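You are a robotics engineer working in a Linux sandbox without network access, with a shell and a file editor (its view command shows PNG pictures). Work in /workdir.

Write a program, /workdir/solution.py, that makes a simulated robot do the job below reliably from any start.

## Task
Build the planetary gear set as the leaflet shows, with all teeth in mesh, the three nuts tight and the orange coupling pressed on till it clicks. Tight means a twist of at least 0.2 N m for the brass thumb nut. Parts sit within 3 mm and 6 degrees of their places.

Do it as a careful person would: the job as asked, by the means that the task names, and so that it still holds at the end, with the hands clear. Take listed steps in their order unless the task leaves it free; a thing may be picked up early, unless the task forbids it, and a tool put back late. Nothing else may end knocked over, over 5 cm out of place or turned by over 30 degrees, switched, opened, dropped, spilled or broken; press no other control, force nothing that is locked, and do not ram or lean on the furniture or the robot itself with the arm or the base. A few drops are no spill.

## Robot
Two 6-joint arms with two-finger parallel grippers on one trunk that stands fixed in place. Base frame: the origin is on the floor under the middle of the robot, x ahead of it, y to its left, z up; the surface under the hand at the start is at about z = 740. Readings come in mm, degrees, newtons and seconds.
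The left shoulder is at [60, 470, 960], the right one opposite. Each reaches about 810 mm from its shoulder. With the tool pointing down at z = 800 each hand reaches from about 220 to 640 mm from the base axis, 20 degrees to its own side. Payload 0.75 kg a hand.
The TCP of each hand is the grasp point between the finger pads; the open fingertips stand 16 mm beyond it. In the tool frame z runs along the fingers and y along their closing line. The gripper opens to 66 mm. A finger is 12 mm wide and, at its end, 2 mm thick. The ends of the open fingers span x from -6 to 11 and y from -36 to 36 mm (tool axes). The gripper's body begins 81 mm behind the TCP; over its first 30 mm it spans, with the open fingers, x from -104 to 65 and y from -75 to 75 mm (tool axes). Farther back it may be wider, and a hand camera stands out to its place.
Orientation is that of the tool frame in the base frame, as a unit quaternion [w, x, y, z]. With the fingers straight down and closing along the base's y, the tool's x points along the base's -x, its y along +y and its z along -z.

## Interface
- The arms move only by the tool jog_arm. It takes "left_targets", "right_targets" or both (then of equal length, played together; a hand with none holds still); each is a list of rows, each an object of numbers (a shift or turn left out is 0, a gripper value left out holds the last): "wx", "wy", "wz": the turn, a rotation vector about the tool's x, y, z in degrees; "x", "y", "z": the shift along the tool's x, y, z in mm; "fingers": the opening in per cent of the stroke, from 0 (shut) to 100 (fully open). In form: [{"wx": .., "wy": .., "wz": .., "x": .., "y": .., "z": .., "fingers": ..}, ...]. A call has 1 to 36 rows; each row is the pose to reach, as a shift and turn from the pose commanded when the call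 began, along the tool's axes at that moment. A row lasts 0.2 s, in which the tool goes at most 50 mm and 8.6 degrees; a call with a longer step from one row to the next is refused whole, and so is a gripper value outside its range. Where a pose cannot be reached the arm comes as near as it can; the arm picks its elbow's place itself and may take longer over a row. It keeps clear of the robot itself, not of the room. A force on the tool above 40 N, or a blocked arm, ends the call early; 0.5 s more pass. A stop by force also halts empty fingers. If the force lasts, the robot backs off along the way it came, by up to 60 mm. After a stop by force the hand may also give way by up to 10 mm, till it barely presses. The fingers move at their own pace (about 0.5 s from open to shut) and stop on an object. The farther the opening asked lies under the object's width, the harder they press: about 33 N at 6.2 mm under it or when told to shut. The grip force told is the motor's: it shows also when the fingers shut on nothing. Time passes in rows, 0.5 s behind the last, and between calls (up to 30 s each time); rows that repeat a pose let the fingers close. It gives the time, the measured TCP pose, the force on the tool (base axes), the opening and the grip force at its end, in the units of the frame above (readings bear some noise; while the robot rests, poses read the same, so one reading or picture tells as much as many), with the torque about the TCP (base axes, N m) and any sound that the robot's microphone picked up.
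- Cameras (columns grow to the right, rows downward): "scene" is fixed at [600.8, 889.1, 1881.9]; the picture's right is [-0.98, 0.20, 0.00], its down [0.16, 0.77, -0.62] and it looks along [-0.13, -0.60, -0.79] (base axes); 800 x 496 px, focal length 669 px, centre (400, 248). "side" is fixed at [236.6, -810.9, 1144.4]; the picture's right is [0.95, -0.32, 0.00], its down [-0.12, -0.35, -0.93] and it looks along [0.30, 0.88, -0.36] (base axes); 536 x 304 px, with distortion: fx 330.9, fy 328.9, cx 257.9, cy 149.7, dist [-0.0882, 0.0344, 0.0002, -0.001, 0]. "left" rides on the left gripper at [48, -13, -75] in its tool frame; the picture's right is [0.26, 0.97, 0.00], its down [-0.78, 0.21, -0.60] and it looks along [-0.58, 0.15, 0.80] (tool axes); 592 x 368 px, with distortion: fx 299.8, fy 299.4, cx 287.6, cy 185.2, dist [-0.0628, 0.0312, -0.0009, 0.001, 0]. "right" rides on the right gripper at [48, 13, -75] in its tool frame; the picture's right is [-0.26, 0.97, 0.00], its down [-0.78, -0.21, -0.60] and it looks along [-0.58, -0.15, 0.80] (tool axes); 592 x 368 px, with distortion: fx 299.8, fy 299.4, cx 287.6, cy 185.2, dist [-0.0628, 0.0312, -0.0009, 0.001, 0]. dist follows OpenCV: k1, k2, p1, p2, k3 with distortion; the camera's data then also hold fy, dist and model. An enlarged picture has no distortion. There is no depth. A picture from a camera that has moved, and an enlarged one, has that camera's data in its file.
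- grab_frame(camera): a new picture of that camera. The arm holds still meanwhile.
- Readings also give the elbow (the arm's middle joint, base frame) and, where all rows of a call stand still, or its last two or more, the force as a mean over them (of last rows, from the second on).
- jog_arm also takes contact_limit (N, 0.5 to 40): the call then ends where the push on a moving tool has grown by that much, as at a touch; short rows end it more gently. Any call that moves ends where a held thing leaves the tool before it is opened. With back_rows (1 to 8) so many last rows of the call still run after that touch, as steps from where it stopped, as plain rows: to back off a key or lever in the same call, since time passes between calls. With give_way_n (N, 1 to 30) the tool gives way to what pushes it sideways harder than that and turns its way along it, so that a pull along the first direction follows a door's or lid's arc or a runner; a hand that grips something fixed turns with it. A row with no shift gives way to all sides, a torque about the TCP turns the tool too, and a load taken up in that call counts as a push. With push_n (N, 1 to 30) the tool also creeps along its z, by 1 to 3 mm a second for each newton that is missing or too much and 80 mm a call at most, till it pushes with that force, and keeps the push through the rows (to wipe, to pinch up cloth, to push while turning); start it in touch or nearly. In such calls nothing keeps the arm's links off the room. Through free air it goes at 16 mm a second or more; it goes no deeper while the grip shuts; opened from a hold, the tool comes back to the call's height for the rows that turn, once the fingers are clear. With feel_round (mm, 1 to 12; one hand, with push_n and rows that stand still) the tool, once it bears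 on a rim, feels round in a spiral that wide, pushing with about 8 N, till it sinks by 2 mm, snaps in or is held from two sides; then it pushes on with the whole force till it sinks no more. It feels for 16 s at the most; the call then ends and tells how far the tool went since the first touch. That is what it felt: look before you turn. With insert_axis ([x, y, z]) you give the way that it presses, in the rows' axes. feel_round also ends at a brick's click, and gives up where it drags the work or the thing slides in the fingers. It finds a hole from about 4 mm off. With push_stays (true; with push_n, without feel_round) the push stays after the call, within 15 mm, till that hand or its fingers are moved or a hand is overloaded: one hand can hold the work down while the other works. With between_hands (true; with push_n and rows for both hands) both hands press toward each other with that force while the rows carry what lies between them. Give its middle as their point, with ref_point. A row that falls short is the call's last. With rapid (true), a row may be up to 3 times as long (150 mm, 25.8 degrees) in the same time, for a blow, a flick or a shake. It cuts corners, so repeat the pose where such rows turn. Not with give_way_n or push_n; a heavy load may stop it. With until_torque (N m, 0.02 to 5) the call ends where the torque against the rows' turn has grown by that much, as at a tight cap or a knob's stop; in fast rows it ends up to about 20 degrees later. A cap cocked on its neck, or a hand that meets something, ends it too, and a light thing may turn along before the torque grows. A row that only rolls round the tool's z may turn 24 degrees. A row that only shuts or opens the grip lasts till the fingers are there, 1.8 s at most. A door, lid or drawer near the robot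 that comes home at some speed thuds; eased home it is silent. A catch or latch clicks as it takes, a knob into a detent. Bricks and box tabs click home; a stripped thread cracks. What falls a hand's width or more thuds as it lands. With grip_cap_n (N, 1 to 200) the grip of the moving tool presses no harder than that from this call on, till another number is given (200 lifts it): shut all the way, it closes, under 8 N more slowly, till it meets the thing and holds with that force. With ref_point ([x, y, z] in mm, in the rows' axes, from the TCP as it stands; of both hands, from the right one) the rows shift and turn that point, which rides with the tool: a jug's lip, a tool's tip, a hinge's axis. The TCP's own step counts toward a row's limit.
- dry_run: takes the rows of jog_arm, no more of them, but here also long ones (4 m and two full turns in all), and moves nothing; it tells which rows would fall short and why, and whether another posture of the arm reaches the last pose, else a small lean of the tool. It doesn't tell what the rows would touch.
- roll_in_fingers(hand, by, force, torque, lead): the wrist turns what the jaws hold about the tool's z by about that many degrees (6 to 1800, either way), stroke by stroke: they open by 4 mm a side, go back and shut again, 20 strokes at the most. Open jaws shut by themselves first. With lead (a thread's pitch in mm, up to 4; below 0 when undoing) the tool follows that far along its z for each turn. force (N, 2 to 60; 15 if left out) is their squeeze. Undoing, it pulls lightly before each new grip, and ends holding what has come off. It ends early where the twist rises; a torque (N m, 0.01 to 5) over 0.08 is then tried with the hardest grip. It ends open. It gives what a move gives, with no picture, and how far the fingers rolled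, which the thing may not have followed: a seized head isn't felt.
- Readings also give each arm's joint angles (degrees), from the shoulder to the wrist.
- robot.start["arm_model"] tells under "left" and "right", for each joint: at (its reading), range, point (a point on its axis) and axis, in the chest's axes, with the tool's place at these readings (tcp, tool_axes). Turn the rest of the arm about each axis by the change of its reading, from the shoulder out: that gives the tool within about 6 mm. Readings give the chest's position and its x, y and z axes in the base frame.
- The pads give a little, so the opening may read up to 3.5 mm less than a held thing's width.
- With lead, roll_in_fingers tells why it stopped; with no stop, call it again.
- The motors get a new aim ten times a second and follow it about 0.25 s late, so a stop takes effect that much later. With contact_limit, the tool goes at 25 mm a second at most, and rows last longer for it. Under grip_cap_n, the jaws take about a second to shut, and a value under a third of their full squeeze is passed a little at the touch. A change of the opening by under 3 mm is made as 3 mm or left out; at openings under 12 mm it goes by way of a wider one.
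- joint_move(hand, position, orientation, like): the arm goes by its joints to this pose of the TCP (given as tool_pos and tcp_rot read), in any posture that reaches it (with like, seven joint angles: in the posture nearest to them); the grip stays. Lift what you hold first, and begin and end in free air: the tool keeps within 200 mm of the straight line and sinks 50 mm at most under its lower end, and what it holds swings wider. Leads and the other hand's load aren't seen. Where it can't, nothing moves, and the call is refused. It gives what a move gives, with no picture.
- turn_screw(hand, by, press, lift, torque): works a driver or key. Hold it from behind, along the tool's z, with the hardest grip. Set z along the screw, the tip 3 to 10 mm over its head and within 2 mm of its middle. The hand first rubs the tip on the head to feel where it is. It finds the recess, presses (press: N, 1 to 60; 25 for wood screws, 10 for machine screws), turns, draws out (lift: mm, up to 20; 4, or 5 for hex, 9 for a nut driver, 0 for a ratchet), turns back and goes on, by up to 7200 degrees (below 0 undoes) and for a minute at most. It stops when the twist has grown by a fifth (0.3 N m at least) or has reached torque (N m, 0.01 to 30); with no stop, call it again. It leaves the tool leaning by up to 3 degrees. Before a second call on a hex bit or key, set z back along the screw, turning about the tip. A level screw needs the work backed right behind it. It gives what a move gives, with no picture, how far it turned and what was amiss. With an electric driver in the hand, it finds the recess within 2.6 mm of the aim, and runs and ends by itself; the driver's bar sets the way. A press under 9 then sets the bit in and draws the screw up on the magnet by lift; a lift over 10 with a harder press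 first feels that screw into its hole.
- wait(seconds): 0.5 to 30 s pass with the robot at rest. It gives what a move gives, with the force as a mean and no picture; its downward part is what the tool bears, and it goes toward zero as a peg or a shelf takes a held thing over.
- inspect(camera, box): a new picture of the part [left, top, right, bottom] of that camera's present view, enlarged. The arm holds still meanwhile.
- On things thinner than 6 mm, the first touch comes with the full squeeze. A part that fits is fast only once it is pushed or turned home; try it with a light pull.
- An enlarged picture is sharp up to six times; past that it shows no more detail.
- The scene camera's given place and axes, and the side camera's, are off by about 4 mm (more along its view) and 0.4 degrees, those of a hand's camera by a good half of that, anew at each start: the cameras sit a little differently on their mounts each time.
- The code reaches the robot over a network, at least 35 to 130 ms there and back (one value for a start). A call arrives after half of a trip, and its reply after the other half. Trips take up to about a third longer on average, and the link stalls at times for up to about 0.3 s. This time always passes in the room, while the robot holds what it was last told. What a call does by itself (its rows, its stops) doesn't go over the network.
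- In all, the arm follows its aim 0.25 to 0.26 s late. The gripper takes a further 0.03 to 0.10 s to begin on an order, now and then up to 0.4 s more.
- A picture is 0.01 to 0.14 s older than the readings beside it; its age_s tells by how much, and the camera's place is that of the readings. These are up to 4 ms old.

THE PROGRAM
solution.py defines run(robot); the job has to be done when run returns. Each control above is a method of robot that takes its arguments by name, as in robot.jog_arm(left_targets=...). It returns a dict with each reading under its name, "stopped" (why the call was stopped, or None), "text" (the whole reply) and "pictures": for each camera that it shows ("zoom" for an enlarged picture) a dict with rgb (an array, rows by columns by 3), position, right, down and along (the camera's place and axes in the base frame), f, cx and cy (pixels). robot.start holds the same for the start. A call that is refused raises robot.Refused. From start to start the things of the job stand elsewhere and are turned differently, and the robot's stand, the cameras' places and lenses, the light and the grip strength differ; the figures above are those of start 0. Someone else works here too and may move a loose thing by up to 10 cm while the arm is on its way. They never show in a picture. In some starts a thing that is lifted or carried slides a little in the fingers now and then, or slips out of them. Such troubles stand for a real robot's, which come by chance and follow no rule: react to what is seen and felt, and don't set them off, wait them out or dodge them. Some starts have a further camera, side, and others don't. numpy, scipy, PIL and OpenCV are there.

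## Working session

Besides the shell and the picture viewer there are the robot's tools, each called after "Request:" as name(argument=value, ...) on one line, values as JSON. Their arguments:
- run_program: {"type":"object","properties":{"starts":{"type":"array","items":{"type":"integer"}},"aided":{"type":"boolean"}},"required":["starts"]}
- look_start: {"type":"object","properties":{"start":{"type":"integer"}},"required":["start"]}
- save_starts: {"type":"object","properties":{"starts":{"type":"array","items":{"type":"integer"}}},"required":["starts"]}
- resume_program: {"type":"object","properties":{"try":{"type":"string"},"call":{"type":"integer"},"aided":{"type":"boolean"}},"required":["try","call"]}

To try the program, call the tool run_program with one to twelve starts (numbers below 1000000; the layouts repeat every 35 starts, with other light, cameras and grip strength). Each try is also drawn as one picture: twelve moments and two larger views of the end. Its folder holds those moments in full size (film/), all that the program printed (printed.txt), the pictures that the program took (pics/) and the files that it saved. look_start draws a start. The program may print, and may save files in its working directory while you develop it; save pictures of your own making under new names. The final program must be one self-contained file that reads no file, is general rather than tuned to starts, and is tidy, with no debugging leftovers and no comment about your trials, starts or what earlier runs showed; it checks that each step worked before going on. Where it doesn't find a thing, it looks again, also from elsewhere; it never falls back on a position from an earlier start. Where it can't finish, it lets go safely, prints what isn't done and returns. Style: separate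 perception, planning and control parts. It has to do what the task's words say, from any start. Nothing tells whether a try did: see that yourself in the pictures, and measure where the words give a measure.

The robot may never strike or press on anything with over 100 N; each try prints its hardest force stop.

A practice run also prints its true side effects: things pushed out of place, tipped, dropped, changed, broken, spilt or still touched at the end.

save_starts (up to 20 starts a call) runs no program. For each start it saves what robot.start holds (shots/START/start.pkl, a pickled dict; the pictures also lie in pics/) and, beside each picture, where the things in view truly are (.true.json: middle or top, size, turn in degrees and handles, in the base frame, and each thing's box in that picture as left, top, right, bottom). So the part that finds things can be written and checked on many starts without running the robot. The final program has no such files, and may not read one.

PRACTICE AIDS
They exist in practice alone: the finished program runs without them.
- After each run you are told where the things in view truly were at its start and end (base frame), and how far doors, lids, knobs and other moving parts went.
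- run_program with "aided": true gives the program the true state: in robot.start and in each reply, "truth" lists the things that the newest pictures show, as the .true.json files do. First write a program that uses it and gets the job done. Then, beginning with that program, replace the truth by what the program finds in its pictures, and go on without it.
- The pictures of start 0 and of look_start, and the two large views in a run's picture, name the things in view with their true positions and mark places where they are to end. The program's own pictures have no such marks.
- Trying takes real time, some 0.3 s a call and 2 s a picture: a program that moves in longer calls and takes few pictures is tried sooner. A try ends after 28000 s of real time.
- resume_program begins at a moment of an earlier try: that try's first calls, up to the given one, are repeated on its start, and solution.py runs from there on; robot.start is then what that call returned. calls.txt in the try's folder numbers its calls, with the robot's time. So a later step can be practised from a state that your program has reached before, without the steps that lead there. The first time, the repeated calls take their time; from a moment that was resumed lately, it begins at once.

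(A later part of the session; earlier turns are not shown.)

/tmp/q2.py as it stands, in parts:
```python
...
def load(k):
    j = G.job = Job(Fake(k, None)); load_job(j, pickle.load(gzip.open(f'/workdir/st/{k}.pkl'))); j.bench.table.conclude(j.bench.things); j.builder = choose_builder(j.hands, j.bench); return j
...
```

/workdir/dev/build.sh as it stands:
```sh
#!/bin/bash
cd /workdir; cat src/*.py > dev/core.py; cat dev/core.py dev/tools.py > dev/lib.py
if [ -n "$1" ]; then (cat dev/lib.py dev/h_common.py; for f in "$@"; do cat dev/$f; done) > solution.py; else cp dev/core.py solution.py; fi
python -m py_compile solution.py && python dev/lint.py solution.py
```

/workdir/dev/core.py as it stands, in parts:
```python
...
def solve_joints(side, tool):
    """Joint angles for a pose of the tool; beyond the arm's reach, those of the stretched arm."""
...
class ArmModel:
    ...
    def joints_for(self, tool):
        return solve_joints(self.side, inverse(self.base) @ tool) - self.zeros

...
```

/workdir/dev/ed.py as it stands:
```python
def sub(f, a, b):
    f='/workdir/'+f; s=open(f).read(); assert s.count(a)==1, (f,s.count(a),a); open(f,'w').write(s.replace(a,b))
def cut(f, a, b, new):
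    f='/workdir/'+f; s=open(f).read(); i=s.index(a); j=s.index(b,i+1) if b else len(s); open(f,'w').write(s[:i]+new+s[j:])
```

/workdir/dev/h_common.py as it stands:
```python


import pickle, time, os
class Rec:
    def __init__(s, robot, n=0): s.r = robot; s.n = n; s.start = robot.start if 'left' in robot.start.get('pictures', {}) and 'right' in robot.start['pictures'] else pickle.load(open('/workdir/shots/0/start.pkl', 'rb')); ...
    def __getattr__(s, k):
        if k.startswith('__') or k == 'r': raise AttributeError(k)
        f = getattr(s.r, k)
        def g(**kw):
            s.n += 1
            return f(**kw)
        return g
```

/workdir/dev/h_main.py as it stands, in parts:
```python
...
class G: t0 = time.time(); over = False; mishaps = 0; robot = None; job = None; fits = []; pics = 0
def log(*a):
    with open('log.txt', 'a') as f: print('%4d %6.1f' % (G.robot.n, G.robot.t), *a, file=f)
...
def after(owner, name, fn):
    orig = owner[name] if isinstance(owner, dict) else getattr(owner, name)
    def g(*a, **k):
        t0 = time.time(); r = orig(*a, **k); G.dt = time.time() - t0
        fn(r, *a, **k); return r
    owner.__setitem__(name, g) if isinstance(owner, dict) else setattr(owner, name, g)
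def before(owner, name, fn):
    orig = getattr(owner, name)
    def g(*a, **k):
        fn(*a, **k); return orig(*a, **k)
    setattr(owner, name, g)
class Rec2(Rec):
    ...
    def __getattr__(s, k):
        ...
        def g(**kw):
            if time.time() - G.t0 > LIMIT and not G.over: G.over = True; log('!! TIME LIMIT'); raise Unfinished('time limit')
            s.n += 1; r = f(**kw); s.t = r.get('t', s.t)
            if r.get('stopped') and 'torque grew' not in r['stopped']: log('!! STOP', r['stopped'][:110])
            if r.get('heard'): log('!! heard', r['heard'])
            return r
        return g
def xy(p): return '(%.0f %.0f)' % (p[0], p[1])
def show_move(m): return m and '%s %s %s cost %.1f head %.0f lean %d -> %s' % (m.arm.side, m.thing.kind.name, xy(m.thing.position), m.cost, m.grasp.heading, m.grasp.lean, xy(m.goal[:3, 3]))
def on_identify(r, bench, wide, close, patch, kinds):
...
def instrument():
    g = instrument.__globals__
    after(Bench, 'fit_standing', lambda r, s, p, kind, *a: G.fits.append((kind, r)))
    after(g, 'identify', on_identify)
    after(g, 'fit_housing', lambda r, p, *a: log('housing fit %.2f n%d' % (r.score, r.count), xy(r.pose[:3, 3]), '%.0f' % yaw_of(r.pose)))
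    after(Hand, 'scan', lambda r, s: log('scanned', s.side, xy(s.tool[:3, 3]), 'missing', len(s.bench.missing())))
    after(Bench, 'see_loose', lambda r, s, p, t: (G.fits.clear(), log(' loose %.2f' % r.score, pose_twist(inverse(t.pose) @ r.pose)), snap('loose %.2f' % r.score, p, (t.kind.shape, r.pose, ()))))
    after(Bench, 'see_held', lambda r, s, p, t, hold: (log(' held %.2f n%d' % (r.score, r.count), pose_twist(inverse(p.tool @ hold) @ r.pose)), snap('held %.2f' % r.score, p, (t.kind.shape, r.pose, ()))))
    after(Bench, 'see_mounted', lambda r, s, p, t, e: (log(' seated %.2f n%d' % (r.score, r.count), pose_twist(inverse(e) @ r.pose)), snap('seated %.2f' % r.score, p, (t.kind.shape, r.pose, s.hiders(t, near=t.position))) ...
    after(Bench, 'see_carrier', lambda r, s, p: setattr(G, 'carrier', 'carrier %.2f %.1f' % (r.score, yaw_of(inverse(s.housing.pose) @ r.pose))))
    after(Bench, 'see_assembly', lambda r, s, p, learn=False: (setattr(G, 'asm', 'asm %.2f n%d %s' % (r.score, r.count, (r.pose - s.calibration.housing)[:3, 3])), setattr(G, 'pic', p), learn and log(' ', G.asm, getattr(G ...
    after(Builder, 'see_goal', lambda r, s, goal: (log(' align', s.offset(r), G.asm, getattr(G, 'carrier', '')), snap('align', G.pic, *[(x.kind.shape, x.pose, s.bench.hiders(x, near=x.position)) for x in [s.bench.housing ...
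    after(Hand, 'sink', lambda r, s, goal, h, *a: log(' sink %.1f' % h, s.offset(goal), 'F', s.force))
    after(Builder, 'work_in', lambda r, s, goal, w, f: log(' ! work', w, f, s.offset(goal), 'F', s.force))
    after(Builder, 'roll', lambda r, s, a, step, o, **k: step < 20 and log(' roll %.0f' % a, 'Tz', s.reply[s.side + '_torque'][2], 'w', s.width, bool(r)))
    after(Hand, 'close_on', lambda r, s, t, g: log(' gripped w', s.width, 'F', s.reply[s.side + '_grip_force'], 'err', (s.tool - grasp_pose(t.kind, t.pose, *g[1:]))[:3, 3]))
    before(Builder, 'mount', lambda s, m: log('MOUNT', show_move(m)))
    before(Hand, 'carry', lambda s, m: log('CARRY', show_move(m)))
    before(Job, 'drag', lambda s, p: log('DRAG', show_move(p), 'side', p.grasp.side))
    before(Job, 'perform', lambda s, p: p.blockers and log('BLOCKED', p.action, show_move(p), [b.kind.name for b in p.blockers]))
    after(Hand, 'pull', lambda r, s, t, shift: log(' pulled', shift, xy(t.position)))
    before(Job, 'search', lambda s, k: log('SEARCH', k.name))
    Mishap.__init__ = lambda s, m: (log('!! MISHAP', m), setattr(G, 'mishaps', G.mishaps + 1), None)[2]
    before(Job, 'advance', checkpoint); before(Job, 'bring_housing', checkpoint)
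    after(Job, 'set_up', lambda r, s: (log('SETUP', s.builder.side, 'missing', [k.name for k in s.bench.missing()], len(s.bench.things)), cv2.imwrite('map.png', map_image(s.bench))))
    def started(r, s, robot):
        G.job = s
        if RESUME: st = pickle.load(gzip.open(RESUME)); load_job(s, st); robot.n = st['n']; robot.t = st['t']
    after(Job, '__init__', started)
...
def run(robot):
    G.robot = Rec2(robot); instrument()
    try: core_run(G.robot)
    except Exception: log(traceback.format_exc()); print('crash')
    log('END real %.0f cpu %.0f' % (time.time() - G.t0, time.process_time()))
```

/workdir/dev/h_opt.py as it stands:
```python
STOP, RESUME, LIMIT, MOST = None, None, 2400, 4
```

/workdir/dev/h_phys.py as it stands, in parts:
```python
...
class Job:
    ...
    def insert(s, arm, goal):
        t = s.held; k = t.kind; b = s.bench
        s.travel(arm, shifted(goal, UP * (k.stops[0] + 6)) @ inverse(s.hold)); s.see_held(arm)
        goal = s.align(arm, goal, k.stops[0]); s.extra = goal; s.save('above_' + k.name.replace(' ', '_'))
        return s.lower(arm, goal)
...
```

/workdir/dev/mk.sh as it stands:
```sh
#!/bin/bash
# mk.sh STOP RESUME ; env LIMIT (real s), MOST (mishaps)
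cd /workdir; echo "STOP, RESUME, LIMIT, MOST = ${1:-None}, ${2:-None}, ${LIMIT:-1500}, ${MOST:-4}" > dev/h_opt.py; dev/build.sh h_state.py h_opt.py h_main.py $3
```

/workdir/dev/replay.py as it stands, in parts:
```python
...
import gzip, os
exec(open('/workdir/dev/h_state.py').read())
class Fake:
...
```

```bash
cd /workdir; dev/lg 040_start53 700 745 "loose"; echo; dev/lg 040_start55 552 590 "loose"; echo;  dev/lg 040_start58 603 640 "loose|held"; echo; dev/lg 040_start58 720 770 "held|align"
```

```text
 703 1039.0 gripped w 28.8 F 31.0 err [1.7 -1.5 0.9]
 705 1040.7 held 0.83 n172 [-0.8 -0.8 -0.3 0.3 0. 0.6]
 707 1045.6 held 0.82 n171 [-0. -0.1 -0.1 0.1 0. -0.]
 708 1045.6 align [2.5 0. 61.2 0. -0.4 -0.1] asm 0.67 n197 [-0. -0.1 -0.1] carrier 0.61 -55.8
 710 1046.8 align [-0.5 -0.6 59.3 -0.3 -0.1 -0.2] asm 0.71 n198 [-0.1 -0.3 0.1] carrier 0.62 -55.8
 711 1048.7 sink 48.0 [1.3 -0.9 46.1 0. -0.2 0.3] F [-1.1 0.5 2.9]
 713 1051.2 align [0.2 0.8 13.5 -0.1 0.3 -0.1] asm 0.77 n238 [-0.3 -0.3 0.1] carrier 0.62 -55.8
 715 1052.1 align [0.7 1.8 12.2 0.2 -0.1 -0.2] asm 0.77 n234 [-0.3 -0.3 0.4] carrier 0.56 -55.7
 717 1053.2 align [0.1 -0.9 11.7 -0.3 0. 0.] asm 0.77 n239 [-0.2 -0.4 0.] carrier 0.61 -55.7
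 718 1055.0 sink 0.7 [-0.4 -1.9 4.5 -0.3 0.3 0.3] F [-0.3 -0.2 7.1]
 720 1059.0 held 0.72 n119 [-0.5 -0.7 -0.1 -7.3 4.8 -0.3]
 720 1059.0 ! work 1.5 4 [0.4 -0.3 3.4 -7.5 4.5 -0.1] F [-1.8 1.1 9.6]
 721 1061.5 sink 0.7 [0.4 -1.1 3.9 -0.4 0. 0.2] F [-10.8 6.5 4.9]
 723 1065.5 held 0.74 n134 [-0.3 -0.6 -0.2 -7.5 4.6 -0.3]
 723 1065.5 ! work 3.0 6 [0.1 -1.3 3.3 -7.3 4.4 -0.3] F [5.8 -3.8 14.6]
 724 1068.0 sink 0.7 [0.6 -0.7 3.9 -0.3 0.5 0.2] F [-10.1 6.8 3.4]
 726 1071.9 held 0.73 n154 [-0.4 -0.6 -0.3 -7.3 4.5 -0.2]
 726 1071.9 ! work 3.0 9 [0.2 -1.1 3.3 -7.3 4.3 -0.1] F [5.4 -3. 18.5]
 727 1074.4 sink 0.7 [0.6 -1. 4. -0.4 0.4 0.5] F [-13.8 8.7 4.2]
 729 1078.3 held 0.70 n143 [-0.4 -0.5 -1.4 -5.8 2.9 -0.5]
 729 1078.3 ! work 1.5 9 [-0.1 -1.3 2.5 -5.8 2.7 -0.3] F [9.5 -7. 18.1]
 730 1080.4 sink 0.7 [0.2 -1.3 3.8 -0.2 0.2 -0.1] F [-11.4 6.8 3.4]
 730 1080.4 !! MISHAP the carrier top caught on its way in
 733 1086.3 held 0.68 n177 [-0. -0.2 0.8 -4.2 3.3 -0.]
 735 1090.4 sink 6.0 [181.5 28. 128.4 -3.4 2.1 15.9] F [17.1 -13.5 -1.8]
 739 1109.7 sink -3.0 [172.7 49. 119.4 -4. 2.2 13.5] F [3.8 -3.5 1.9]
 741 1112.5 !! heard thud
 743 1122.6 END real 2056 cpu 90

 552 801.0 held 0.68 n157 [0.1 -0.1 -0.1 -0.1 0.1 -0.1]
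 553 801.0 align [-1.4 -1.4 47.9 0.1 0.1 0.3] asm 0.00 n0 [-0. 0. 0.] carrier 0.00 178.3
 555 802.3 align [-1.5 -0.5 45.7 0. 0.2 0.1] asm 0.00 n0 [-0. 0. 0.] carrier 0.00 178.3
 557 803.3 align [-0.8 -0.6 44.8 -0. 0.1 -0.3] asm 0.00 n0 [-0. 0. 0.] carrier 0.00 178.3
 558 805.1 sink 33.0 [-0.2 0.2 34.2 0. 0.3 -0.2] F [0.6 -0.3 -0.1]
 559 807.1 sink 22.0 [-0.1 0.4 22.5 -0.1 0.2 -0.1] F [-0.3 0.2 1.8]
 560 809.0 sink 10.5 [-0.3 0.1 16.1 0.2 0.3 -0.1] F [-2.3 2.4 9.5]
 561 811.0 sink 4.1 [-0.7 -0.1 15.8 0. 0.6 0.] F [-7.5 4.2 18.5]
 566 816.3 asm 0.55 n91 [0.1 -0.2 0.] carrier 0.00 178.3
 567 816.3 seated 0.77 n177 [-0.3 -0.1 16.2 0.4 -0.2 -0.2]
 569 820.8 asm 0.63 n149 [0.1 0.1 1.] carrier 0.00 178.3
 570 820.8 seated 0.78 n187 [-0.5 -0.1 15.2 -0. -0.3 -0.4]
 572 825.9 asm 0.63 n142 [0.1 -0.4 0.6] carrier 0.00 178.3
 573 825.9 seated 0.77 n198 [-0.1 -0.1 15.8 0.4 -0.1 -0.]
 573 825.9 !! MISHAP the housing cover does not sit in its place
 573 825.9 MOUNT left housing cover (454 185) cost 0.0 head -36 lean 0 -> (454 185)
 575 829.8 seated 0.73 n178 [-0.4 -0.1 15.8 0.3 -0.1 -0.]
 578 834.4 gripped w 45.6 F 33.1 err [-0.6 0.1 -4.3]
 580 836.1 held 0.67 n162 [-0.2 -0. 0.6 0.4 1.9 -0.2]
 582 838.5 held 0.66 n161 [0. 0. 0. -0. 0. 0.]
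 583 838.5 align [-0.8 -0.5 46.1 -0.3 -0.1 0.] asm 0.00 n0 [-0. -0. 0.] carrier 0.00 178.3
 585 839.5 align [-0.8 0.8 45.8 0. -0.1 0.] asm 0.00 n0 [-0. -0. 0.] carrier 0.00 178.3
 587 840.5 align [-0.7 -0.8 44.5 0.1 -0. 0.1] asm 0.00 n0 [-0. -0. 0.] carrier 0.00 178.3
 588 842.3 sink 33.0 [0.3 0.2 32.4 -0.2 -0.1 -0.2] F [0.5 0.1 0.7]
 589 844.0 sink 22.0 [0.9 0.2 20.8 -0.2 -0.1 0.1] F [-1.3 0.4 0.8]
 590 846.0 sink 8.8 [0.7 0.3 8.2 0.1 -0.1 -0.] F [0.3 -1.1 0.3]

 603 929.5 align [0.9 -0.4 12.5 -0.1 0.2 -0.1] asm 0.61 n250 [-0.4 -0.2 0.4] carrier 0.60 174.4
 605 930.5 align [-0.3 -0. 12.3 -0.1 0.1 0.] asm 0.64 n251 [-0.2 -0.2 0.4] carrier 0.55 174.2
 606 932.4 sink 0.7 [-0.4 -0.6 6. -0.1 0.2 0.1] F [-4.8 7.7 11.3]
 608 936.4 ! work 1.5 4 [-0.8 -0.6 3.5 -7.2 4.5 -0.5] F [0.4 0.8 5.9]
 609 939.0 sink 0.7 [-0.7 -0.2 3.7 -0.1 0.4 -0.4] F [-8.3 10.3 6.4]
 610 940.3 sink -3.0 [-0.5 -0.3 3.6 -0.1 0.3 -0.2] F [-5.3 5. 12.]
 615 945.6 asm 0.64 n357 [0.1 -0. -0.] carrier 0.47 174.4
 616 945.6 seated 0.64 n162 [-0.7 -0.6 3.2 -3.2 3.5 -0.7]
 618 950.0 asm 0.64 n337 [-0. 0. 1.] carrier 0.49 174.0
 619 950.0 seated 0.51 n153 [-0.1 0.1 2.9 -2. -0.1 0.3]
 621 955.4 asm 0.65 n359 [-0.2 -0.3 0.6] carrier 0.54 174.4
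 622 955.4 seated 0.53 n145 [0.2 -0.1 3.9 -2.7 0.9 0.]
 622 955.4 !! MISHAP the carrier top does not sit in its place
 622 955.4 MOUNT left carrier top (358 124) cost 0.7 head -34 lean 0 -> (358 123)
 624 959.4 seated 0.69 n156 [0.2 -0.4 3.9 -7.5 3.5 0.1]
 627 964.0 gripped w 28.8 F 33.0 err [0.3 -0.8 0.]
 632 968.9 align [-1.4 -0.7 62.4 -0.2 0.2 -0.3] asm 0.64 n199 [-0.1 -0.1 0.3] carrier 0.54 174.2
 634 970.2 align [-0.8 -0.8 59.5 -0.1 0.2 0.1] asm 0.62 n199 [0.1 -0. 0.2] carrier 0.54 174.2
 636 971.1 align [-0.3 -0.6 58.6 -0. 0.1 0.1] asm 0.62 n199 [-0.1 -0.1 0.3] carrier 0.55 174.3
 637 973.1 sink 48.0 [-0.1 0.4 46.7 0. -0. -0.1] F [1. -1.7 3.5]
 639 975.6 align [-0.1 -0.3 13.3 -0.2 -0.1 -0.1] asm 0.66 n245 [-0.2 -0.1 0.4] carrier 0.51 174.2
 640 977.8 sink 0.7 [-0.1 -0.4 4.1 -0.1 0.1 -0.3] F [1.4 -0.6 6.6]

 721 1120.2 loose 0.84 [0.5 1.8 0.2 0. 0. 0.]
 725 1126.2 !! MISHAP the fingers missed the small bearing
 725 1126.2 MOUNT left small bearing (280 -38) cost 4.0 head -67 lean 0 -> (358 124)
 727 1128.9 loose 0.83 [-0.2 -0.1 -0.2 0. 0. 0.]
 731 1134.3 gripped w 33.6 F 32.9 err [-1.1 -1.1 2.6]
 737 1143.0 sink 21.0 [0.7 -0.5 21.1 0.1 -0.1 0.] F [1.1 -1.2 3.7]
 738 1144.8 sink 10.0 [0.8 -0.8 11. -0.1 -0. 0.] F [0.6 -1.2 3.2]
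 739 1146.8 sink -1.0 [0.3 -0.1 2.5 -0.2 0. 0.2] F [-0.5 1.9 8.4]
 740 1148.0 sink -3.0 [0.4 0.1 2.2 -0.1 -0.1 0.2] F [-5.8 7.1 9.6]
 745 1152.9 asm 0.59 n226 [0. -0.6 0.1] carrier 0.00 174.3
 746 1152.9 seated 0.85 n165 [-0.3 0.1 3. -3.8 -0.3 -0.]
 748 1156.7 asm 0.65 n268 [-0. -0.4 -0.1] carrier 0.00 174.3
 749 1156.7 seated 0.80 n158 [0.2 0.7 3. -4. -0. -0.]
 751 1161.7 asm 0.63 n297 [0. -0.6 0.5] carrier 0.00 174.3
 752 1161.7 seated 0.83 n152 [-0.4 0.1 2.3 -3.8 -0.1 -0.]
 752 1161.7 !! MISHAP the small bearing does not sit in its place
 752 1161.7 MOUNT left small bearing (358 124) cost 5.2 head -49 lean 0 -> (359 124)
 754 1170.4 seated 0.85 n162 [-0.3 0.1 2.6 -3.9 -0.4 0.]
 754 1170.4 loose 0.85 [0.3 0.1 -0.3 -0. -0.2 -0.]
 757 1174.5 gripped w 33.6 F 33.7 err [-0.2 1.1 0.1]
 767 1183.0 sink 21.0 [0.6 1.1 19.3 0.2 0.1 -0.] F [1.5 -2.2 3.]
 768 1184.6 sink 10.0 [0.1 0.9 9.2 0.2 0. 0.2] F [1.2 0. 3.9]
 769 1186.6 sink -2.8 [0.2 1.3 1.6 0. 0. -0.4] F [-1.4 2. 15.2]
 770 1187.8 sink -3.0 [0.3 0.8 -0.1 -0.2 -0.1 -0.3] F [-2.6 4.8 11.5]
```

```bash
cd /workdir; dev/lg 040_start50 440 590 "held|sink|loose|grip|identify|scanned"; echo; dev/lg 040_start54 126 145; dev/lg 040_start54 515 560 "scanned"
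```

```text
 458 666.0 pulled [-129.9 -189.8 0.] (516 -295)
 458 666.0 BLOCKED carry right ring gear (516 -295) cost 32.3 head -17 lean 46 -> (400 30) ['orange coupling', 'thumb nut']
 458 666.0 CARRY left thumb nut (371 1) cost 1.0 head -56 lean 0 -> (530 360)
 465 687.0 !! MISHAP the fingers missed the thumb nut
 465 687.0 BLOCKED carry right ring gear (516 -295) cost 32.3 head -17 lean 46 -> (400 30) ['orange coupling', 'thumb nut']
 465 687.0 CARRY left thumb nut (371 2) cost 1.0 head -56 lean 0 -> (530 360)
 480 715.4 BLOCKED carry right ring gear (516 -295) cost 29.3 head -17 lean 46 -> (400 30) ['orange coupling']
 480 715.4 CARRY right orange coupling (421 -231) cost 3.1 head 33 lean 0 -> (400 -230)
 496 746.5 BLOCKED carry right ring gear (516 -295) cost 29.3 head -17 lean 46 -> (400 30) ['orange coupling']
 496 746.5 CARRY right orange coupling (401 -230) cost 3.0 head 35 lean 0 -> (400 -230)
 511 771.8 BLOCKED carry right ring gear (516 -295) cost 29.3 head -17 lean 46 -> (400 30) ['orange coupling']
 511 771.8 CARRY right orange coupling (401 -231) cost 3.0 head 35 lean 0 -> (400 -230)
 526 796.1 BLOCKED carry right ring gear (516 -295) cost 29.3 head -17 lean 46 -> (400 30) ['orange coupling']
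 526 796.1 CARRY right orange coupling (400 -229) cost 3.0 head 35 lean 0 -> (400 -230)
 540 819.2 BLOCKED carry right ring gear (516 -295) cost 29.3 head -17 lean 46 -> (400 30) ['orange coupling']
 540 819.2 CARRY right orange coupling (401 -229) cost 3.0 head 35 lean 0 -> (400 -230)
 554 843.5 BLOCKED carry right ring gear (516 -295) cost 29.3 head -17 lean 46 -> (400 30) ['orange coupling']
 554 843.5 CARRY right orange coupling (400 -230) cost 3.0 head 35 lean 0 -> (400 -230)
 569 869.0 BLOCKED carry right ring gear (516 -295) cost 29.3 head -17 lean 46 -> (400 30) ['orange coupling']
 569 869.0 CARRY right orange coupling (401 -230) cost 3.0 head 35 lean 0 -> (400 -230)
 585 897.6 END real 1419 cpu 112

 128 199.7 BLOCKED drag left gear housing (494 63) cost 11.3 head -126 lean 0 -> (406 130) ['planet carrier', 'planet gear']
 128 199.7 CARRY left planet gear (338 232) cost 0.5 head -41 lean 0 -> (360 420)
 130 203.8 loose 0.71 [2.3 3.7 0.1 0. 0. -0.]
 134 208.5 gripped w 32.4 F 29.9 err [2.2 -1.8 0.8]
 135 210.5 !! STOP stopped in row 6 (left hand): the held thing left the tool; the commanded pose is now the measured one
 135 210.5 !! MISHAP the planet gear slipped out of the fingers
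 135 210.5 BLOCKED drag left gear housing (494 63) cost 8.3 head -126 lean 0 -> (406 130) ['planet carrier']
 135 210.5 CARRY left planet carrier (418 232) cost 0.5 head -34 lean 0 -> (410 440)
 138 215.4 loose 0.60 [4.6 2.1 -0. -0. -0. 0.5]
 141 219.4 gripped w 11.1 F 30.4 err [0.3 0.6 -1.1]
 143 221.2 held 0.62 n110 [-0.1 -0.1 -0.1 0. 0.5 -0.]
 145 225.3 held 0.64 n111 [0.2 -0.4 0.7 -1.1 -0.5 0.]
 515 749.7 gripped w 24.6 F 30.2 err [0.6 -0.9 -0.4]
 517 751.5 held 0.90 n76 [-0.5 -0.7 0.5 -0.4 -0.3 0.]
 519 755.0 held 0.94 n76 [-0.2 -0.1 -0.6 0.1 0.7 0.]
 520 756.4 sink 6.0 [0.1 0.1 6.1 -0.1 0.3 -0.] F [-0.1 -3.4 2.3]
 521 758.0 sink -3.0 [0.6 0.5 -0.2 -0. 0.3 -0.] F [-1.6 -4.9 8.5]
 524 762.9 CARRY right ring gear (430 -166) cost 12.5 head 69 lean 0 -> (300 -50)
 526 771.3 loose 0.92 [-0.3 0. 0.3 -0. -0. 0.6]
 529 775.1 gripped w 12.0 F 29.9 err [0.3 -0.6 -0.8]
 530 777.1 !! STOP stopped in row 6 (right hand): the held thing left the tool; the commanded pose is now the measured one
 530 777.1 !! MISHAP the ring gear slipped out of the fingers
 530 777.1 SEARCH ring gear
 534 781.3 identify (412 -177) a7003 r97 ring gear [-0.13, 0.24] | ring gear 0.94 n168 housing cover 0.50 n213 orange coupling 0.27 n10
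 534 781.3 CARRY right ring gear (425 -169) cost 12.4 head 69 lean 0 -> (300 -50)
 536 789.6 loose 0.93 [-0. -0.7 0.3 -0. -0. -0.]
 539 793.5 gripped w 12.0 F 30.3 err [0.1 0.8 -0.7]
 541 795.2 held 0.89 n50 [-0.8 0.6 -0.1 0.5 0. 0.2]
 543 798.6 held 0.93 n50 [-0. 0. 0. 0.1 0.1 -0.3]
 544 800.1 sink 6.0 [-0.3 0.7 5.6 0.2 -0.1 -0.3] F [0.3 1.3 -2.2]
 545 801.6 sink -3.0 [-0.4 0.3 -0.5 0.1 0.4 -0.3] F [-5. -8.9 1.3]
 548 806.2 MOUNT left ring gear (300 -50) cost 9.0 head -88 lean 30 -> (407 127)
 551 828.2 loose 0.74 [1.1 0.7 0.9 0. 0. 0.]
 554 832.2 !! MISHAP the fingers missed the ring gear
 554 832.2 MOUNT left ring gear (300 -49) cost 8.8 head -88 lean 30 -> (407 127)
 556 839.0 loose 0.74 [-0.2 0.1 -0.1 0. 0. -0.]
 559 843.2 !! MISHAP the fingers missed the ring gear
 559 843.2 MOUNT left ring gear (299 -49) cost 8.9 head -88 lean 30 -> (407 127)
```

```bash
cd /workdir; cat > /tmp/e3.py <<'EOF'
import sys; sys.path.insert(0,'/workdir/dev')
from ed import *
sub('dev/h_main.py', "            if r.get('heard'): log('!! heard', r['heard'])\n", """            if r.get('heard'): log('!! heard', r['heard'])
            if k != 'inspect':
                with open('texts.txt', 'a') as ft: print(s.n, repr(r['text']), file=ft)
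                with open('moves.pkl', 'ab') as fm: pickle.dump((s.n, k, kw, {a: b for a, b in r.items() if a not in ('pictures', 'text')}), fm)
""")
sub('dev/h_main.py', "    before(Builder, 'mount',", """    def on_follow(r, s, path, free=True, forces=None, **o):
        e = (s.tool - path[-1])[:3, 3]; q = s.model.joints_for(path[-1])
        with open('follow.pkl', 'ab') as f: pickle.dump(dict(n=G.robot.n, side=s.side, free=free, forces=forces is not None, goal=q, got=s.joints, cmd=solve_joints(s.side, s.command), tracked=s.tracked, sag=s.extra_sag, fr=s.extra_friction, held=s.held and s.held.kind.name, err=e, rows=len(path), stopped=r), f)
        if np.linalg.norm(e) > 4 and free and forces is None: log(' ~off', s.side[0], e, (s.joints - q).round(2).tolist(), 'sag', s.extra_sag.round(1).tolist(), s.tracked)
    after(Arm, 'follow', on_follow)
    before(Builder, 'mount',""")
sub('dev/h_main.py', "if RESUME: st = pickle.load(gzip.open(RESUME)); load_job", "if RESUME: st = min((pickle.load(gzip.open(f)) for f in RESUME), key=lambda st: abs(st['t'] - robot.start['t'])); load_job")
EOF
python /tmp/e3.py; ls runs/040_start52/ck | head -8 | tr '\n' ' '; ls runs/040_start56/ck | tr '\n' ' '; LIMIT=70 MOST=1 dev/mk.sh None "['/workdir/runs/040_start52/ck/0186.pkl','/workdir/runs/040_start56/ck/0110.pkl']"
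```

```text
0083.pkl 0109.pkl 0124.pkl 0148.pkl 0163.pkl 0186.pkl 0191.pkl 0212.pkl 0110.pkl 0124.pkl 0129.pkl 0134.pkl 0139.pkl 0144.pkl 0149.pkl 
```

Request:
resume_program(try="040_start56", call=110)

```text
start 56: the program ran to its end; ended at 165 s after 1 calls; force stops 0; side effects: none; picture: runs/041_start56/film.png
truly, at the start (base frame, mm): gear housing middle [445.0, 100.0, 790.0], turned -95.0 degrees; large bearing middle [283.0, 121.0, 746.0], turned 42.0 degrees; planet carrier middle [324.0, 382.0, 762.0], turned 175.0 degrees; planet pin middle [380.0, 238.0, 756.0], turned 173.0 degrees; bronze bush middle [540.0, 220.0, 749.0], turned -174.0 degrees; planet gear middle [255.0, 211.0, 748.0], turned -102.0 degrees; planet pin middle [559.0, 160.0, 756.0], turned -178.0 degrees; bronze bush middle [578.0, 333.0, 749.0], turned -90.0 degrees; planet gear middle [406.0, 514.0, 748.0], turned 43.0 degrees; planet pin middle [606.0, 176.0, 756.0], turned 163.0 degrees; bronze bush middle [377.0, 273.0, 749.0], turned -178.0 degrees; planet gear middle [253.0, 299.0, 748.0], turned 121.0 degrees; ring gear middle [469.0, -107.0, 749.0], turned -85.0 degrees; sun gear shaft middle [275.0, -8.0, 775.0], turned -60.0 degrees; carrier top middle [611.0, -255.0, 745.0], turned 65.0 degrees; housing cover middle [310.0, -117.0, 756.0], turned -88.0 degrees
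truly, at the end (base frame, mm): gear housing middle [445.0, 100.0, 790.0], turned -95.0 degrees; large bearing middle [283.0, 121.0, 746.0], turned 42.0 degrees; planet carrier middle [324.0, 382.0, 762.0], turned 175.0 degrees; planet pin middle [380.0, 238.0, 756.0], turned 173.0 degrees; bronze bush middle [540.0, 220.0, 749.0], turned -174.0 degrees; planet gear middle [255.0, 211.0, 748.0], turned -102.0 degrees; planet pin middle [559.0, 160.0, 756.0], turned -178.0 degrees; bronze bush middle [578.0, 333.0, 749.0], turned -90.0 degrees; planet gear middle [406.0, 514.0, 748.0], turned 43.0 degrees; planet pin middle [606.0, 176.0, 756.0], turned 163.0 degrees; bronze bush middle [377.0, 273.0, 749.0], turned -178.0 degrees; planet gear middle [253.0, 299.0, 748.0], turned 121.0 degrees; ring gear middle [469.0, -107.0, 749.0], turned -85.0 degrees; sun gear shaft middle [275.0, -8.0, 775.0], turned -60.0 degrees; carrier top middle [611.0, -255.0, 745.0], turned 65.0 degrees; housing cover middle [310.0, -117.0, 756.0], turned -88.0 degrees
Stopping: time limit.
Not mounted: large bearing, planet carrier, planet pin, bronze bush, planet gear, ring gear, sun gear shaft, carrier top, housing cover, small bearing, thumb nut, orange coupling.
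```

Request:
resume_program(try="040_start52", call=186)

```text
start 52: the program ran to its end; ended at 310 s after 1 calls; force stops 1, the hardest at 40 N; side effects: none; picture: runs/042_start52/film.png
truly, at the start (base frame, mm): gear housing middle [486.0, -68.0, 790.0], turned -85.0 degrees; large bearing middle [467.0, 224.0, 746.0], turned -5.0 degrees; planet carrier middle [530.0, 403.0, 762.0], turned 24.0 degrees; planet pin middle [331.0, 178.0, 756.0], turned 66.0 degrees; bronze bush middle [442.0, 352.0, 749.0], turned -84.0 degrees; planet gear middle [460.0, 153.0, 748.0], turned -14.0 degrees; planet pin middle [382.0, 88.0, 756.0], turned 49.0 degrees; bronze bush middle [281.0, 199.0, 749.0], turned -99.0 degrees; planet gear middle [400.0, 151.0, 748.0], turned -47.0 degrees; planet pin middle [374.0, 28.0, 756.0], turned -47.0 degrees; bronze bush middle [258.0, -50.0, 749.0], turned -179.0 degrees; planet gear middle [291.0, 120.0, 748.0], turned -30.0 degrees; ring gear middle [502.0, -495.0, 749.0], turned 179.0 degrees; sun gear shaft middle [608.0, -42.0, 775.0], turned -171.0 degrees; carrier top middle [357.0, -495.0, 745.0], turned -70.0 degrees; housing cover middle [479.0, -310.0, 756.0], turned -122.0 degrees
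truly, at the end (base frame, mm): gear housing middle [450.0, -137.0, 790.0], turned -83.0 degrees; large bearing middle [451.0, -141.0, 776.0], turned -63.0 degrees; planet carrier middle [458.0, -144.0, 793.0], turned -24.0 degrees; planet pin middle [331.0, 178.0, 756.0], turned 66.0 degrees; bronze bush middle [442.0, 352.0, 749.0], turned -84.0 degrees; planet gear middle [460.0, 153.0, 748.0], turned -14.0 degrees; planet pin middle [382.0, 88.0, 756.0], turned 49.0 degrees; bronze bush middle [281.0, 199.0, 749.0], turned -99.0 degrees; planet gear middle [400.0, 151.0, 748.0], turned -47.0 degrees; planet pin middle [374.0, 28.0, 756.0], turned -47.0 degrees; bronze bush middle [258.0, -50.0, 749.0], turned -179.0 degrees; planet gear middle [291.0, 120.0, 748.0], turned -30.0 degrees; ring gear middle [502.0, -495.0, 749.0], turned 179.0 degrees; sun gear shaft middle [608.0, -42.0, 775.0], turned -171.0 degrees; carrier top middle [357.0, -495.0, 745.0], turned -70.0 degrees; housing cover middle [479.0, -310.0, 756.0], turned -122.0 degrees
Stopping: time limit.
Not mounted: large bearing, planet carrier, planet pin, bronze bush, planet gear, ring gear, sun gear shaft, carrier top, housing cover, small bearing, thumb nut, orange coupling.
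```

```bash
cd /workdir; sed -i 's/    G.robot = Rec2(robot); instrument()/    G.t0 = time.time(); G.robot = Rec2(robot); instrument()/' dev/h_main.py; LIMIT=50 MOST=1 dev/mk.sh None "['/workdir/runs/040_start52/ck/0186.pkl','/workdir/runs/040_start56/ck/0110.pkl']"
```

```text
(no output)
```

Request:
resume_program(try="040_start56", call=110)

```text
start 56: the program ran to its end; ended at 208 s after 20 calls; force stops 0; side effects: none; picture: runs/043_start56/film.png
truly, at the start (base frame, mm): gear housing middle [445.0, 100.0, 790.0], turned -95.0 degrees; large bearing middle [283.0, 121.0, 746.0], turned 42.0 degrees; planet carrier middle [324.0, 382.0, 762.0], turned 175.0 degrees; planet pin middle [380.0, 238.0, 756.0], turned 173.0 degrees; bronze bush middle [540.0, 220.0, 749.0], turned -174.0 degrees; planet gear middle [255.0, 211.0, 748.0], turned -102.0 degrees; planet pin middle [559.0, 160.0, 756.0], turned -178.0 degrees; bronze bush middle [578.0, 333.0, 749.0], turned -90.0 degrees; planet gear middle [406.0, 514.0, 748.0], turned 43.0 degrees; planet pin middle [606.0, 176.0, 756.0], turned 163.0 degrees; bronze bush middle [377.0, 273.0, 749.0], turned -178.0 degrees; planet gear middle [253.0, 299.0, 748.0], turned 121.0 degrees; ring gear middle [469.0, -107.0, 749.0], turned -85.0 degrees; sun gear shaft middle [275.0, -8.0, 775.0], turned -60.0 degrees; carrier top middle [611.0, -255.0, 745.0], turned 65.0 degrees; housing cover middle [310.0, -117.0, 756.0], turned -88.0 degrees
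truly, at the end (base frame, mm): gear housing middle [445.0, 100.0, 790.0], turned -95.0 degrees; large bearing middle [283.0, 121.0, 746.0], turned 42.0 degrees; planet carrier middle [324.0, 382.0, 762.0], turned 175.0 degrees; planet pin middle [380.0, 238.0, 756.0], turned 173.0 degrees; bronze bush middle [540.0, 220.0, 749.0], turned -174.0 degrees; planet gear middle [255.0, 211.0, 748.0], turned -102.0 degrees; planet pin middle [559.0, 160.0, 756.0], turned -178.0 degrees; bronze bush middle [578.0, 333.0, 749.0], turned -90.0 degrees; planet gear middle [406.0, 514.0, 748.0], turned 43.0 degrees; planet pin middle [606.0, 176.0, 756.0], turned 163.0 degrees; bronze bush middle [377.0, 273.0, 749.0], turned -178.0 degrees; planet gear middle [253.0, 299.0, 748.0], turned 121.0 degrees; ring gear middle [469.0, -107.0, 749.0], turned -85.0 degrees; sun gear shaft middle [275.0, -8.0, 775.0], turned -60.0 degrees; carrier top middle [611.0, -255.0, 745.0], turned 65.0 degrees; housing cover middle [310.0, -117.0, 756.0], turned -88.0 degrees
Trying again: the fingers missed the gear housing.
Stopping: time limit.
Not mounted: large bearing, planet carrier, planet pin, bronze bush, planet gear, ring gear, sun gear shaft, carrier top, housing cover, small bearing, thumb nut, orange coupling.
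```

```bash
cd /workdir; d=$(ls -d runs/*_start56 | tail -1); dev/lg $(basename $d) 110 140; sed -n '8,11p' $d/texts.txt | cut -c1-1100
```

```text
 110 156.4 BLOCKED drag left gear housing (445 94) cost 10.5 head -97 lean 0 -> (406 104) ['thumb nut']
 110 156.4 CARRY left thumb nut (319 202) cost 0.3 head -46 lean 0 -> (210 150)
 112 165.9 loose 0.66 [0.5 1.5 -0.1 -0. 0. -0.]
 115 169.8 gripped w 24.4 F 33.0 err [-1.2 -0.2 -1.1]
 117 171.5 held 0.92 n71 [0.6 0.2 1.1 0.7 0. 0.1]
 118 173.8 ~off l [5. 6. 25.6] [1.19, -4.3, 0.18, -0.01, 4.12, -0.18] sag [0.8, -3.2, -0.0, 0.1, 3.1, -0.0] True
 119 173.8 held 0.89 n73 [-0.1 0.1 0.1 0.1 0.1 -0.]
 120 175.0 sink 6.0 [3.3 6.8 51.4 -0.3 -0.2 1.5] F [1.3 -4.3 -1.1]
 121 180.8 sink -3.0 [2.5 9.3 53.7 -0.5 -0.1 1.8] F [-2.1 4.4 1.9]
 123 182.9 !! heard thud
 124 185.3 DRAG left gear housing (445 94) cost 7.5 head -97 lean 0 -> (406 104) side -1
 125 192.3 ~off l [13.1 24. 77.2] [2.93, -6.93, -3.47, 0.21, 9.91, 0.46] sag [0.0, -4.0, -2.7, 0.1, 4.0, 0.2] True
 127 193.9 ~off l [11.2 26.4 30.4] [2.96, -2.45, -1.76, 0.21, 6.2, -0.1] sag [2.2, -4.0, -4.0, 0.2, 4.0, 0.2] True
 128 198.3 ~off l [-17.4 27.7 26.6] [0.67, -6.18, 5.85, -0.01, 3.59, -0.19] sag [2.6, -4.0, 0.6, 0.2, 4.0, 0.1] True
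 129 200.3 !! MISHAP the fingers missed the gear housing
 129 200.3 DRAG left gear housing (445 94) cost 6.7 head -104 lean 0 -> (408 108) side -1
 129 200.3 !! TIME LIMIT
 130 207.6 ~off l [6.2 3.3 58.6] [1.04, -1.96, -9.6, -0.2, 10.19, 1.38] sag [3.3, -4.0, -4.0, 0.1, 4.0, 1.0] True
 130 207.6 END real 58 cpu 8
121 "t: 180.8\nleft_tool_pos: [213.3, 155.9, 810.5]\nleft_tcp_rot: [0.027, 0.572, 0.82, 0.016]\nleft_wrist_force: [-2.1, 4.4, 1.9]\nleft_torque: [0.21, 0.06, 0.04]\nleft_gripper_width: 24.4\nleft_grip_force: 32.7\nleft_joint angles: [65.8, 16.3, 0.0, 121.4, -4.9, 40.8, -0.3]\nleft_elbow: [118.0, 340.8, 1231.1]\nleft hand out of reach, approached as far as the arm can: row 26 (row 26: the arm would meet the robot's body; short by 3.0 mm and 0.0 degrees)\nright_tool_pos: [324.2, -423.3, 980.3]\nright_tcp_rot: [-0.006, -0.12, 0.993, 0.002]\nright_wrist_force: [0.8, 0.0, 0.1]\nright_torque: [0.06, -0.05, -0.04]\nright_gripper_width: 66.0\nright_grip_force: 0.0\nright_joint angles: [9.8, -14.4, 0.0, 120.9, 0.3, 74.1, -4.1]\nright_elbow: [43.1, -473.1, 1265.1]\nleft joints allow a turn about the tool's z of: [40.0, 0.0]\nchest position: [0.1, 0.0, 959.9]\nchest axes: [[1.0, 0.0, 0.0], [0.0, 1.0, 0.0], [0.0, 0.0, 1.0]]"
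122 "t: 182.0\nleft_tool_pos: [222.0, 168.0, 877.5]\nleft_tcp_rot: [0.026, 0.551, 0.833, 0.025]\nleft_wrist_force: [0.3, 0.1, -5.9]\nleft_torque: [-0.22, -0.1, -0.04]\nleft_gripper_width: 24.4\nleft_grip_force: 32.8\nleft_joint angles: [64.1, 6.8, 0.0, 118.7, -4.9, 53.6, -0.1]\nleft_elbow: [101.1, 385.1, 1250.9]\nright_tool_pos: [324.2, -423.3, 980.4]\nright_tcp_rot: [-0.006, -0.12, 0.993, 0.002]\nright_wrist_force: [1.4, 0.1, -0.5]\nright_torque: [0.06, -0.03, -0.02]\nright_gripper_width: 66.0\nright_grip_force: 0.2\nright_joint angles: [9.9, -14.4, 0.0, 120.9, 0.3, 74.1, -4.1]\nright_elbow: [43.1, -473.1, 1265.1]\nleft joints allow a turn about the tool's z of: [170.0, -170.0]\nchest position: [0.1, 0.0, 959.9]\nchest axes: [[1.0, 0.0, 0.0], [0.0, 1.0, 0.0], [0.0, 0.0, 1.0]]"
123 "t: 182.9\nleft_tool_pos: [222.5, 167.0, 880.1]\nleft_tcp_rot: [0.03, 0.55, 0.834, 0.022]\nleft_wrist_force: [0.7, -1.6, -4.7]\nleft_mean force: [1.06, -2.36, -4.37]\nleft_torque: [-0.02, -0.04, -0.02]\nleft_gripper_width: 35.5\nleft_grip_force: 0.1\nleft_joint angles: [64.1, 6.4, 0.0, 118.7, -4.9, 53.4, 0.1]\nleft_elbow: [100.0, 387.1, 1252.0]\nright_tool_pos: [324.2, -423.3, 980.4]\nright_tcp_rot: [-0.006, -0.12, 0.993, 0.002]\nright_wrist_force: [1.3, 0.7, -0.8]\nright_mean force: [1.68, -0.17, -0.84]\nright_torque: [0.08, -0.06, 0.0]\nright_gripper_width: 66.0\nright_grip_force: 0.1\nright_joint angles: [9.9, -14.4, 0.0, 120.9, 0.3, 74.1, -4.1]\nright_elbow: [43.1, -473.1, 1265.1]\nleft joints allow a turn about the tool's z of: [170.0, -170.0]\nchest position: [0.1, 0.0, 959.9]\nchest axes: [[1.0, 0.0, 0.0], [0.0, 1.0, 0.0], [0.0, 0.0, 1.0]]\nheard: thud"
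124 "t: 185.3\nleft_tool_pos: [232.5, 180.1, 991.6]\nleft_tcp_rot: [0.039, 0.52, 0.853, 0.03]\nleft_wrist_force: [0.8, -1.0, -5.8]\nleft_torque: [-0.24, -0.07, 0.01]\nleft_gripper_width: 35.5\nleft_grip_force: 0.2\nleft_joint angles: [62.3, -3.9, 0.0, 108.0, -5.4, 74.0, 0.9]\nleft_elbow: [78.1, 435.0, 1262.9]\nright_tool_pos: [324.2, -423.3, 980.5]\nright_tcp_rot: [-0.006, -0.12, 0.993, 0.002]\nright_wrist_force: [0.7, -0.4, -0.4]\nright_torque: [0.09, -0.08, 0.01]\nright_gripper_width: 66.0\nright_grip_force: 0.0\nright_joint angles: [9.9, -14.5, 0.0, 120.9, 0.3, 74.1, -4.0]\nright_elbow: [43.1, -473.1, 1265.1]\nleft joints allow a turn about the tool's z of: [170.0, -170.0]\nchest position: [0.1, 0.0, 959.9]\nchest axes: [[1.0, 0.0, 0.0], [0.0, 1.0, 0.0], [0.0, 0.0, 1.0]]"
```

```bash
cd /workdir; ls; wc -l src/*.py; ls dev; cat dev/mk.sh; cat dev/build.sh
```

```text
__pycache__
dev
pics
runs
shots
solution.py
src
st
start0
v
   124 src/a_geometry.py
    98 src/b_kinematics.py
   156 src/c_shape.py
   167 src/d_parts.py
   203 src/e_fit.py
    42 src/f_calib.py
   151 src/g_find.py
   164 src/h_bench.py
   354 src/i_plan.py
   120 src/j_arm.py
   332 src/k_hand.py
   202 src/l_job.py
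  2113 total
b.py
base0.py
build.sh
cal.py
core.py
ed.py
fc.py
fitcore.py
h_collect.py
h_common.py
h_main.py
h_opt.py
h_phys.py
h_state.py
hous.py
hous_fit.pkl
hous_fit2.pkl
kin0.py
lg
lib.py
lib_old.py
lint.py
meas.pkl
meas.py
mk.sh
montage.py
off.py
p1.py
plan_view.py
plansim.py
plot.py
pp.py
r1.py
r10.py
r2.py
r3.py
r4.py
r5.py
r6.py
r6a.py
r7.py
r8.py
r8a.py
r9.py
replay.py
s1.py
sheet.py
show.py
stats.py
stitch.py
t.py
t1.py
t2.py
t3.py
t4.py
t5.py
t6.py
tile.py
tools.py
#!/bin/bash
# mk.sh STOP RESUME ; env LIMIT (real s), MOST (mishaps)
cd /workdir; echo "STOP, RESUME, LIMIT, MOST = ${1:-None}, ${2:-None}, ${LIMIT:-1500}, ${MOST:-4}" > dev/h_opt.py; dev/build.sh h_state.py h_opt.py h_main.py $3
#!/bin/bash
cd /workdir; cat src/*.py > dev/core.py; cat dev/core.py dev/tools.py > dev/lib.py
if [ -n "$1" ]; then (cat dev/lib.py dev/h_common.py; for f in "$@"; do cat dev/$f; done) > solution.py; else cp dev/core.py solution.py; fi
python -m py_compile solution.py && python dev/lint.py solution.py
```

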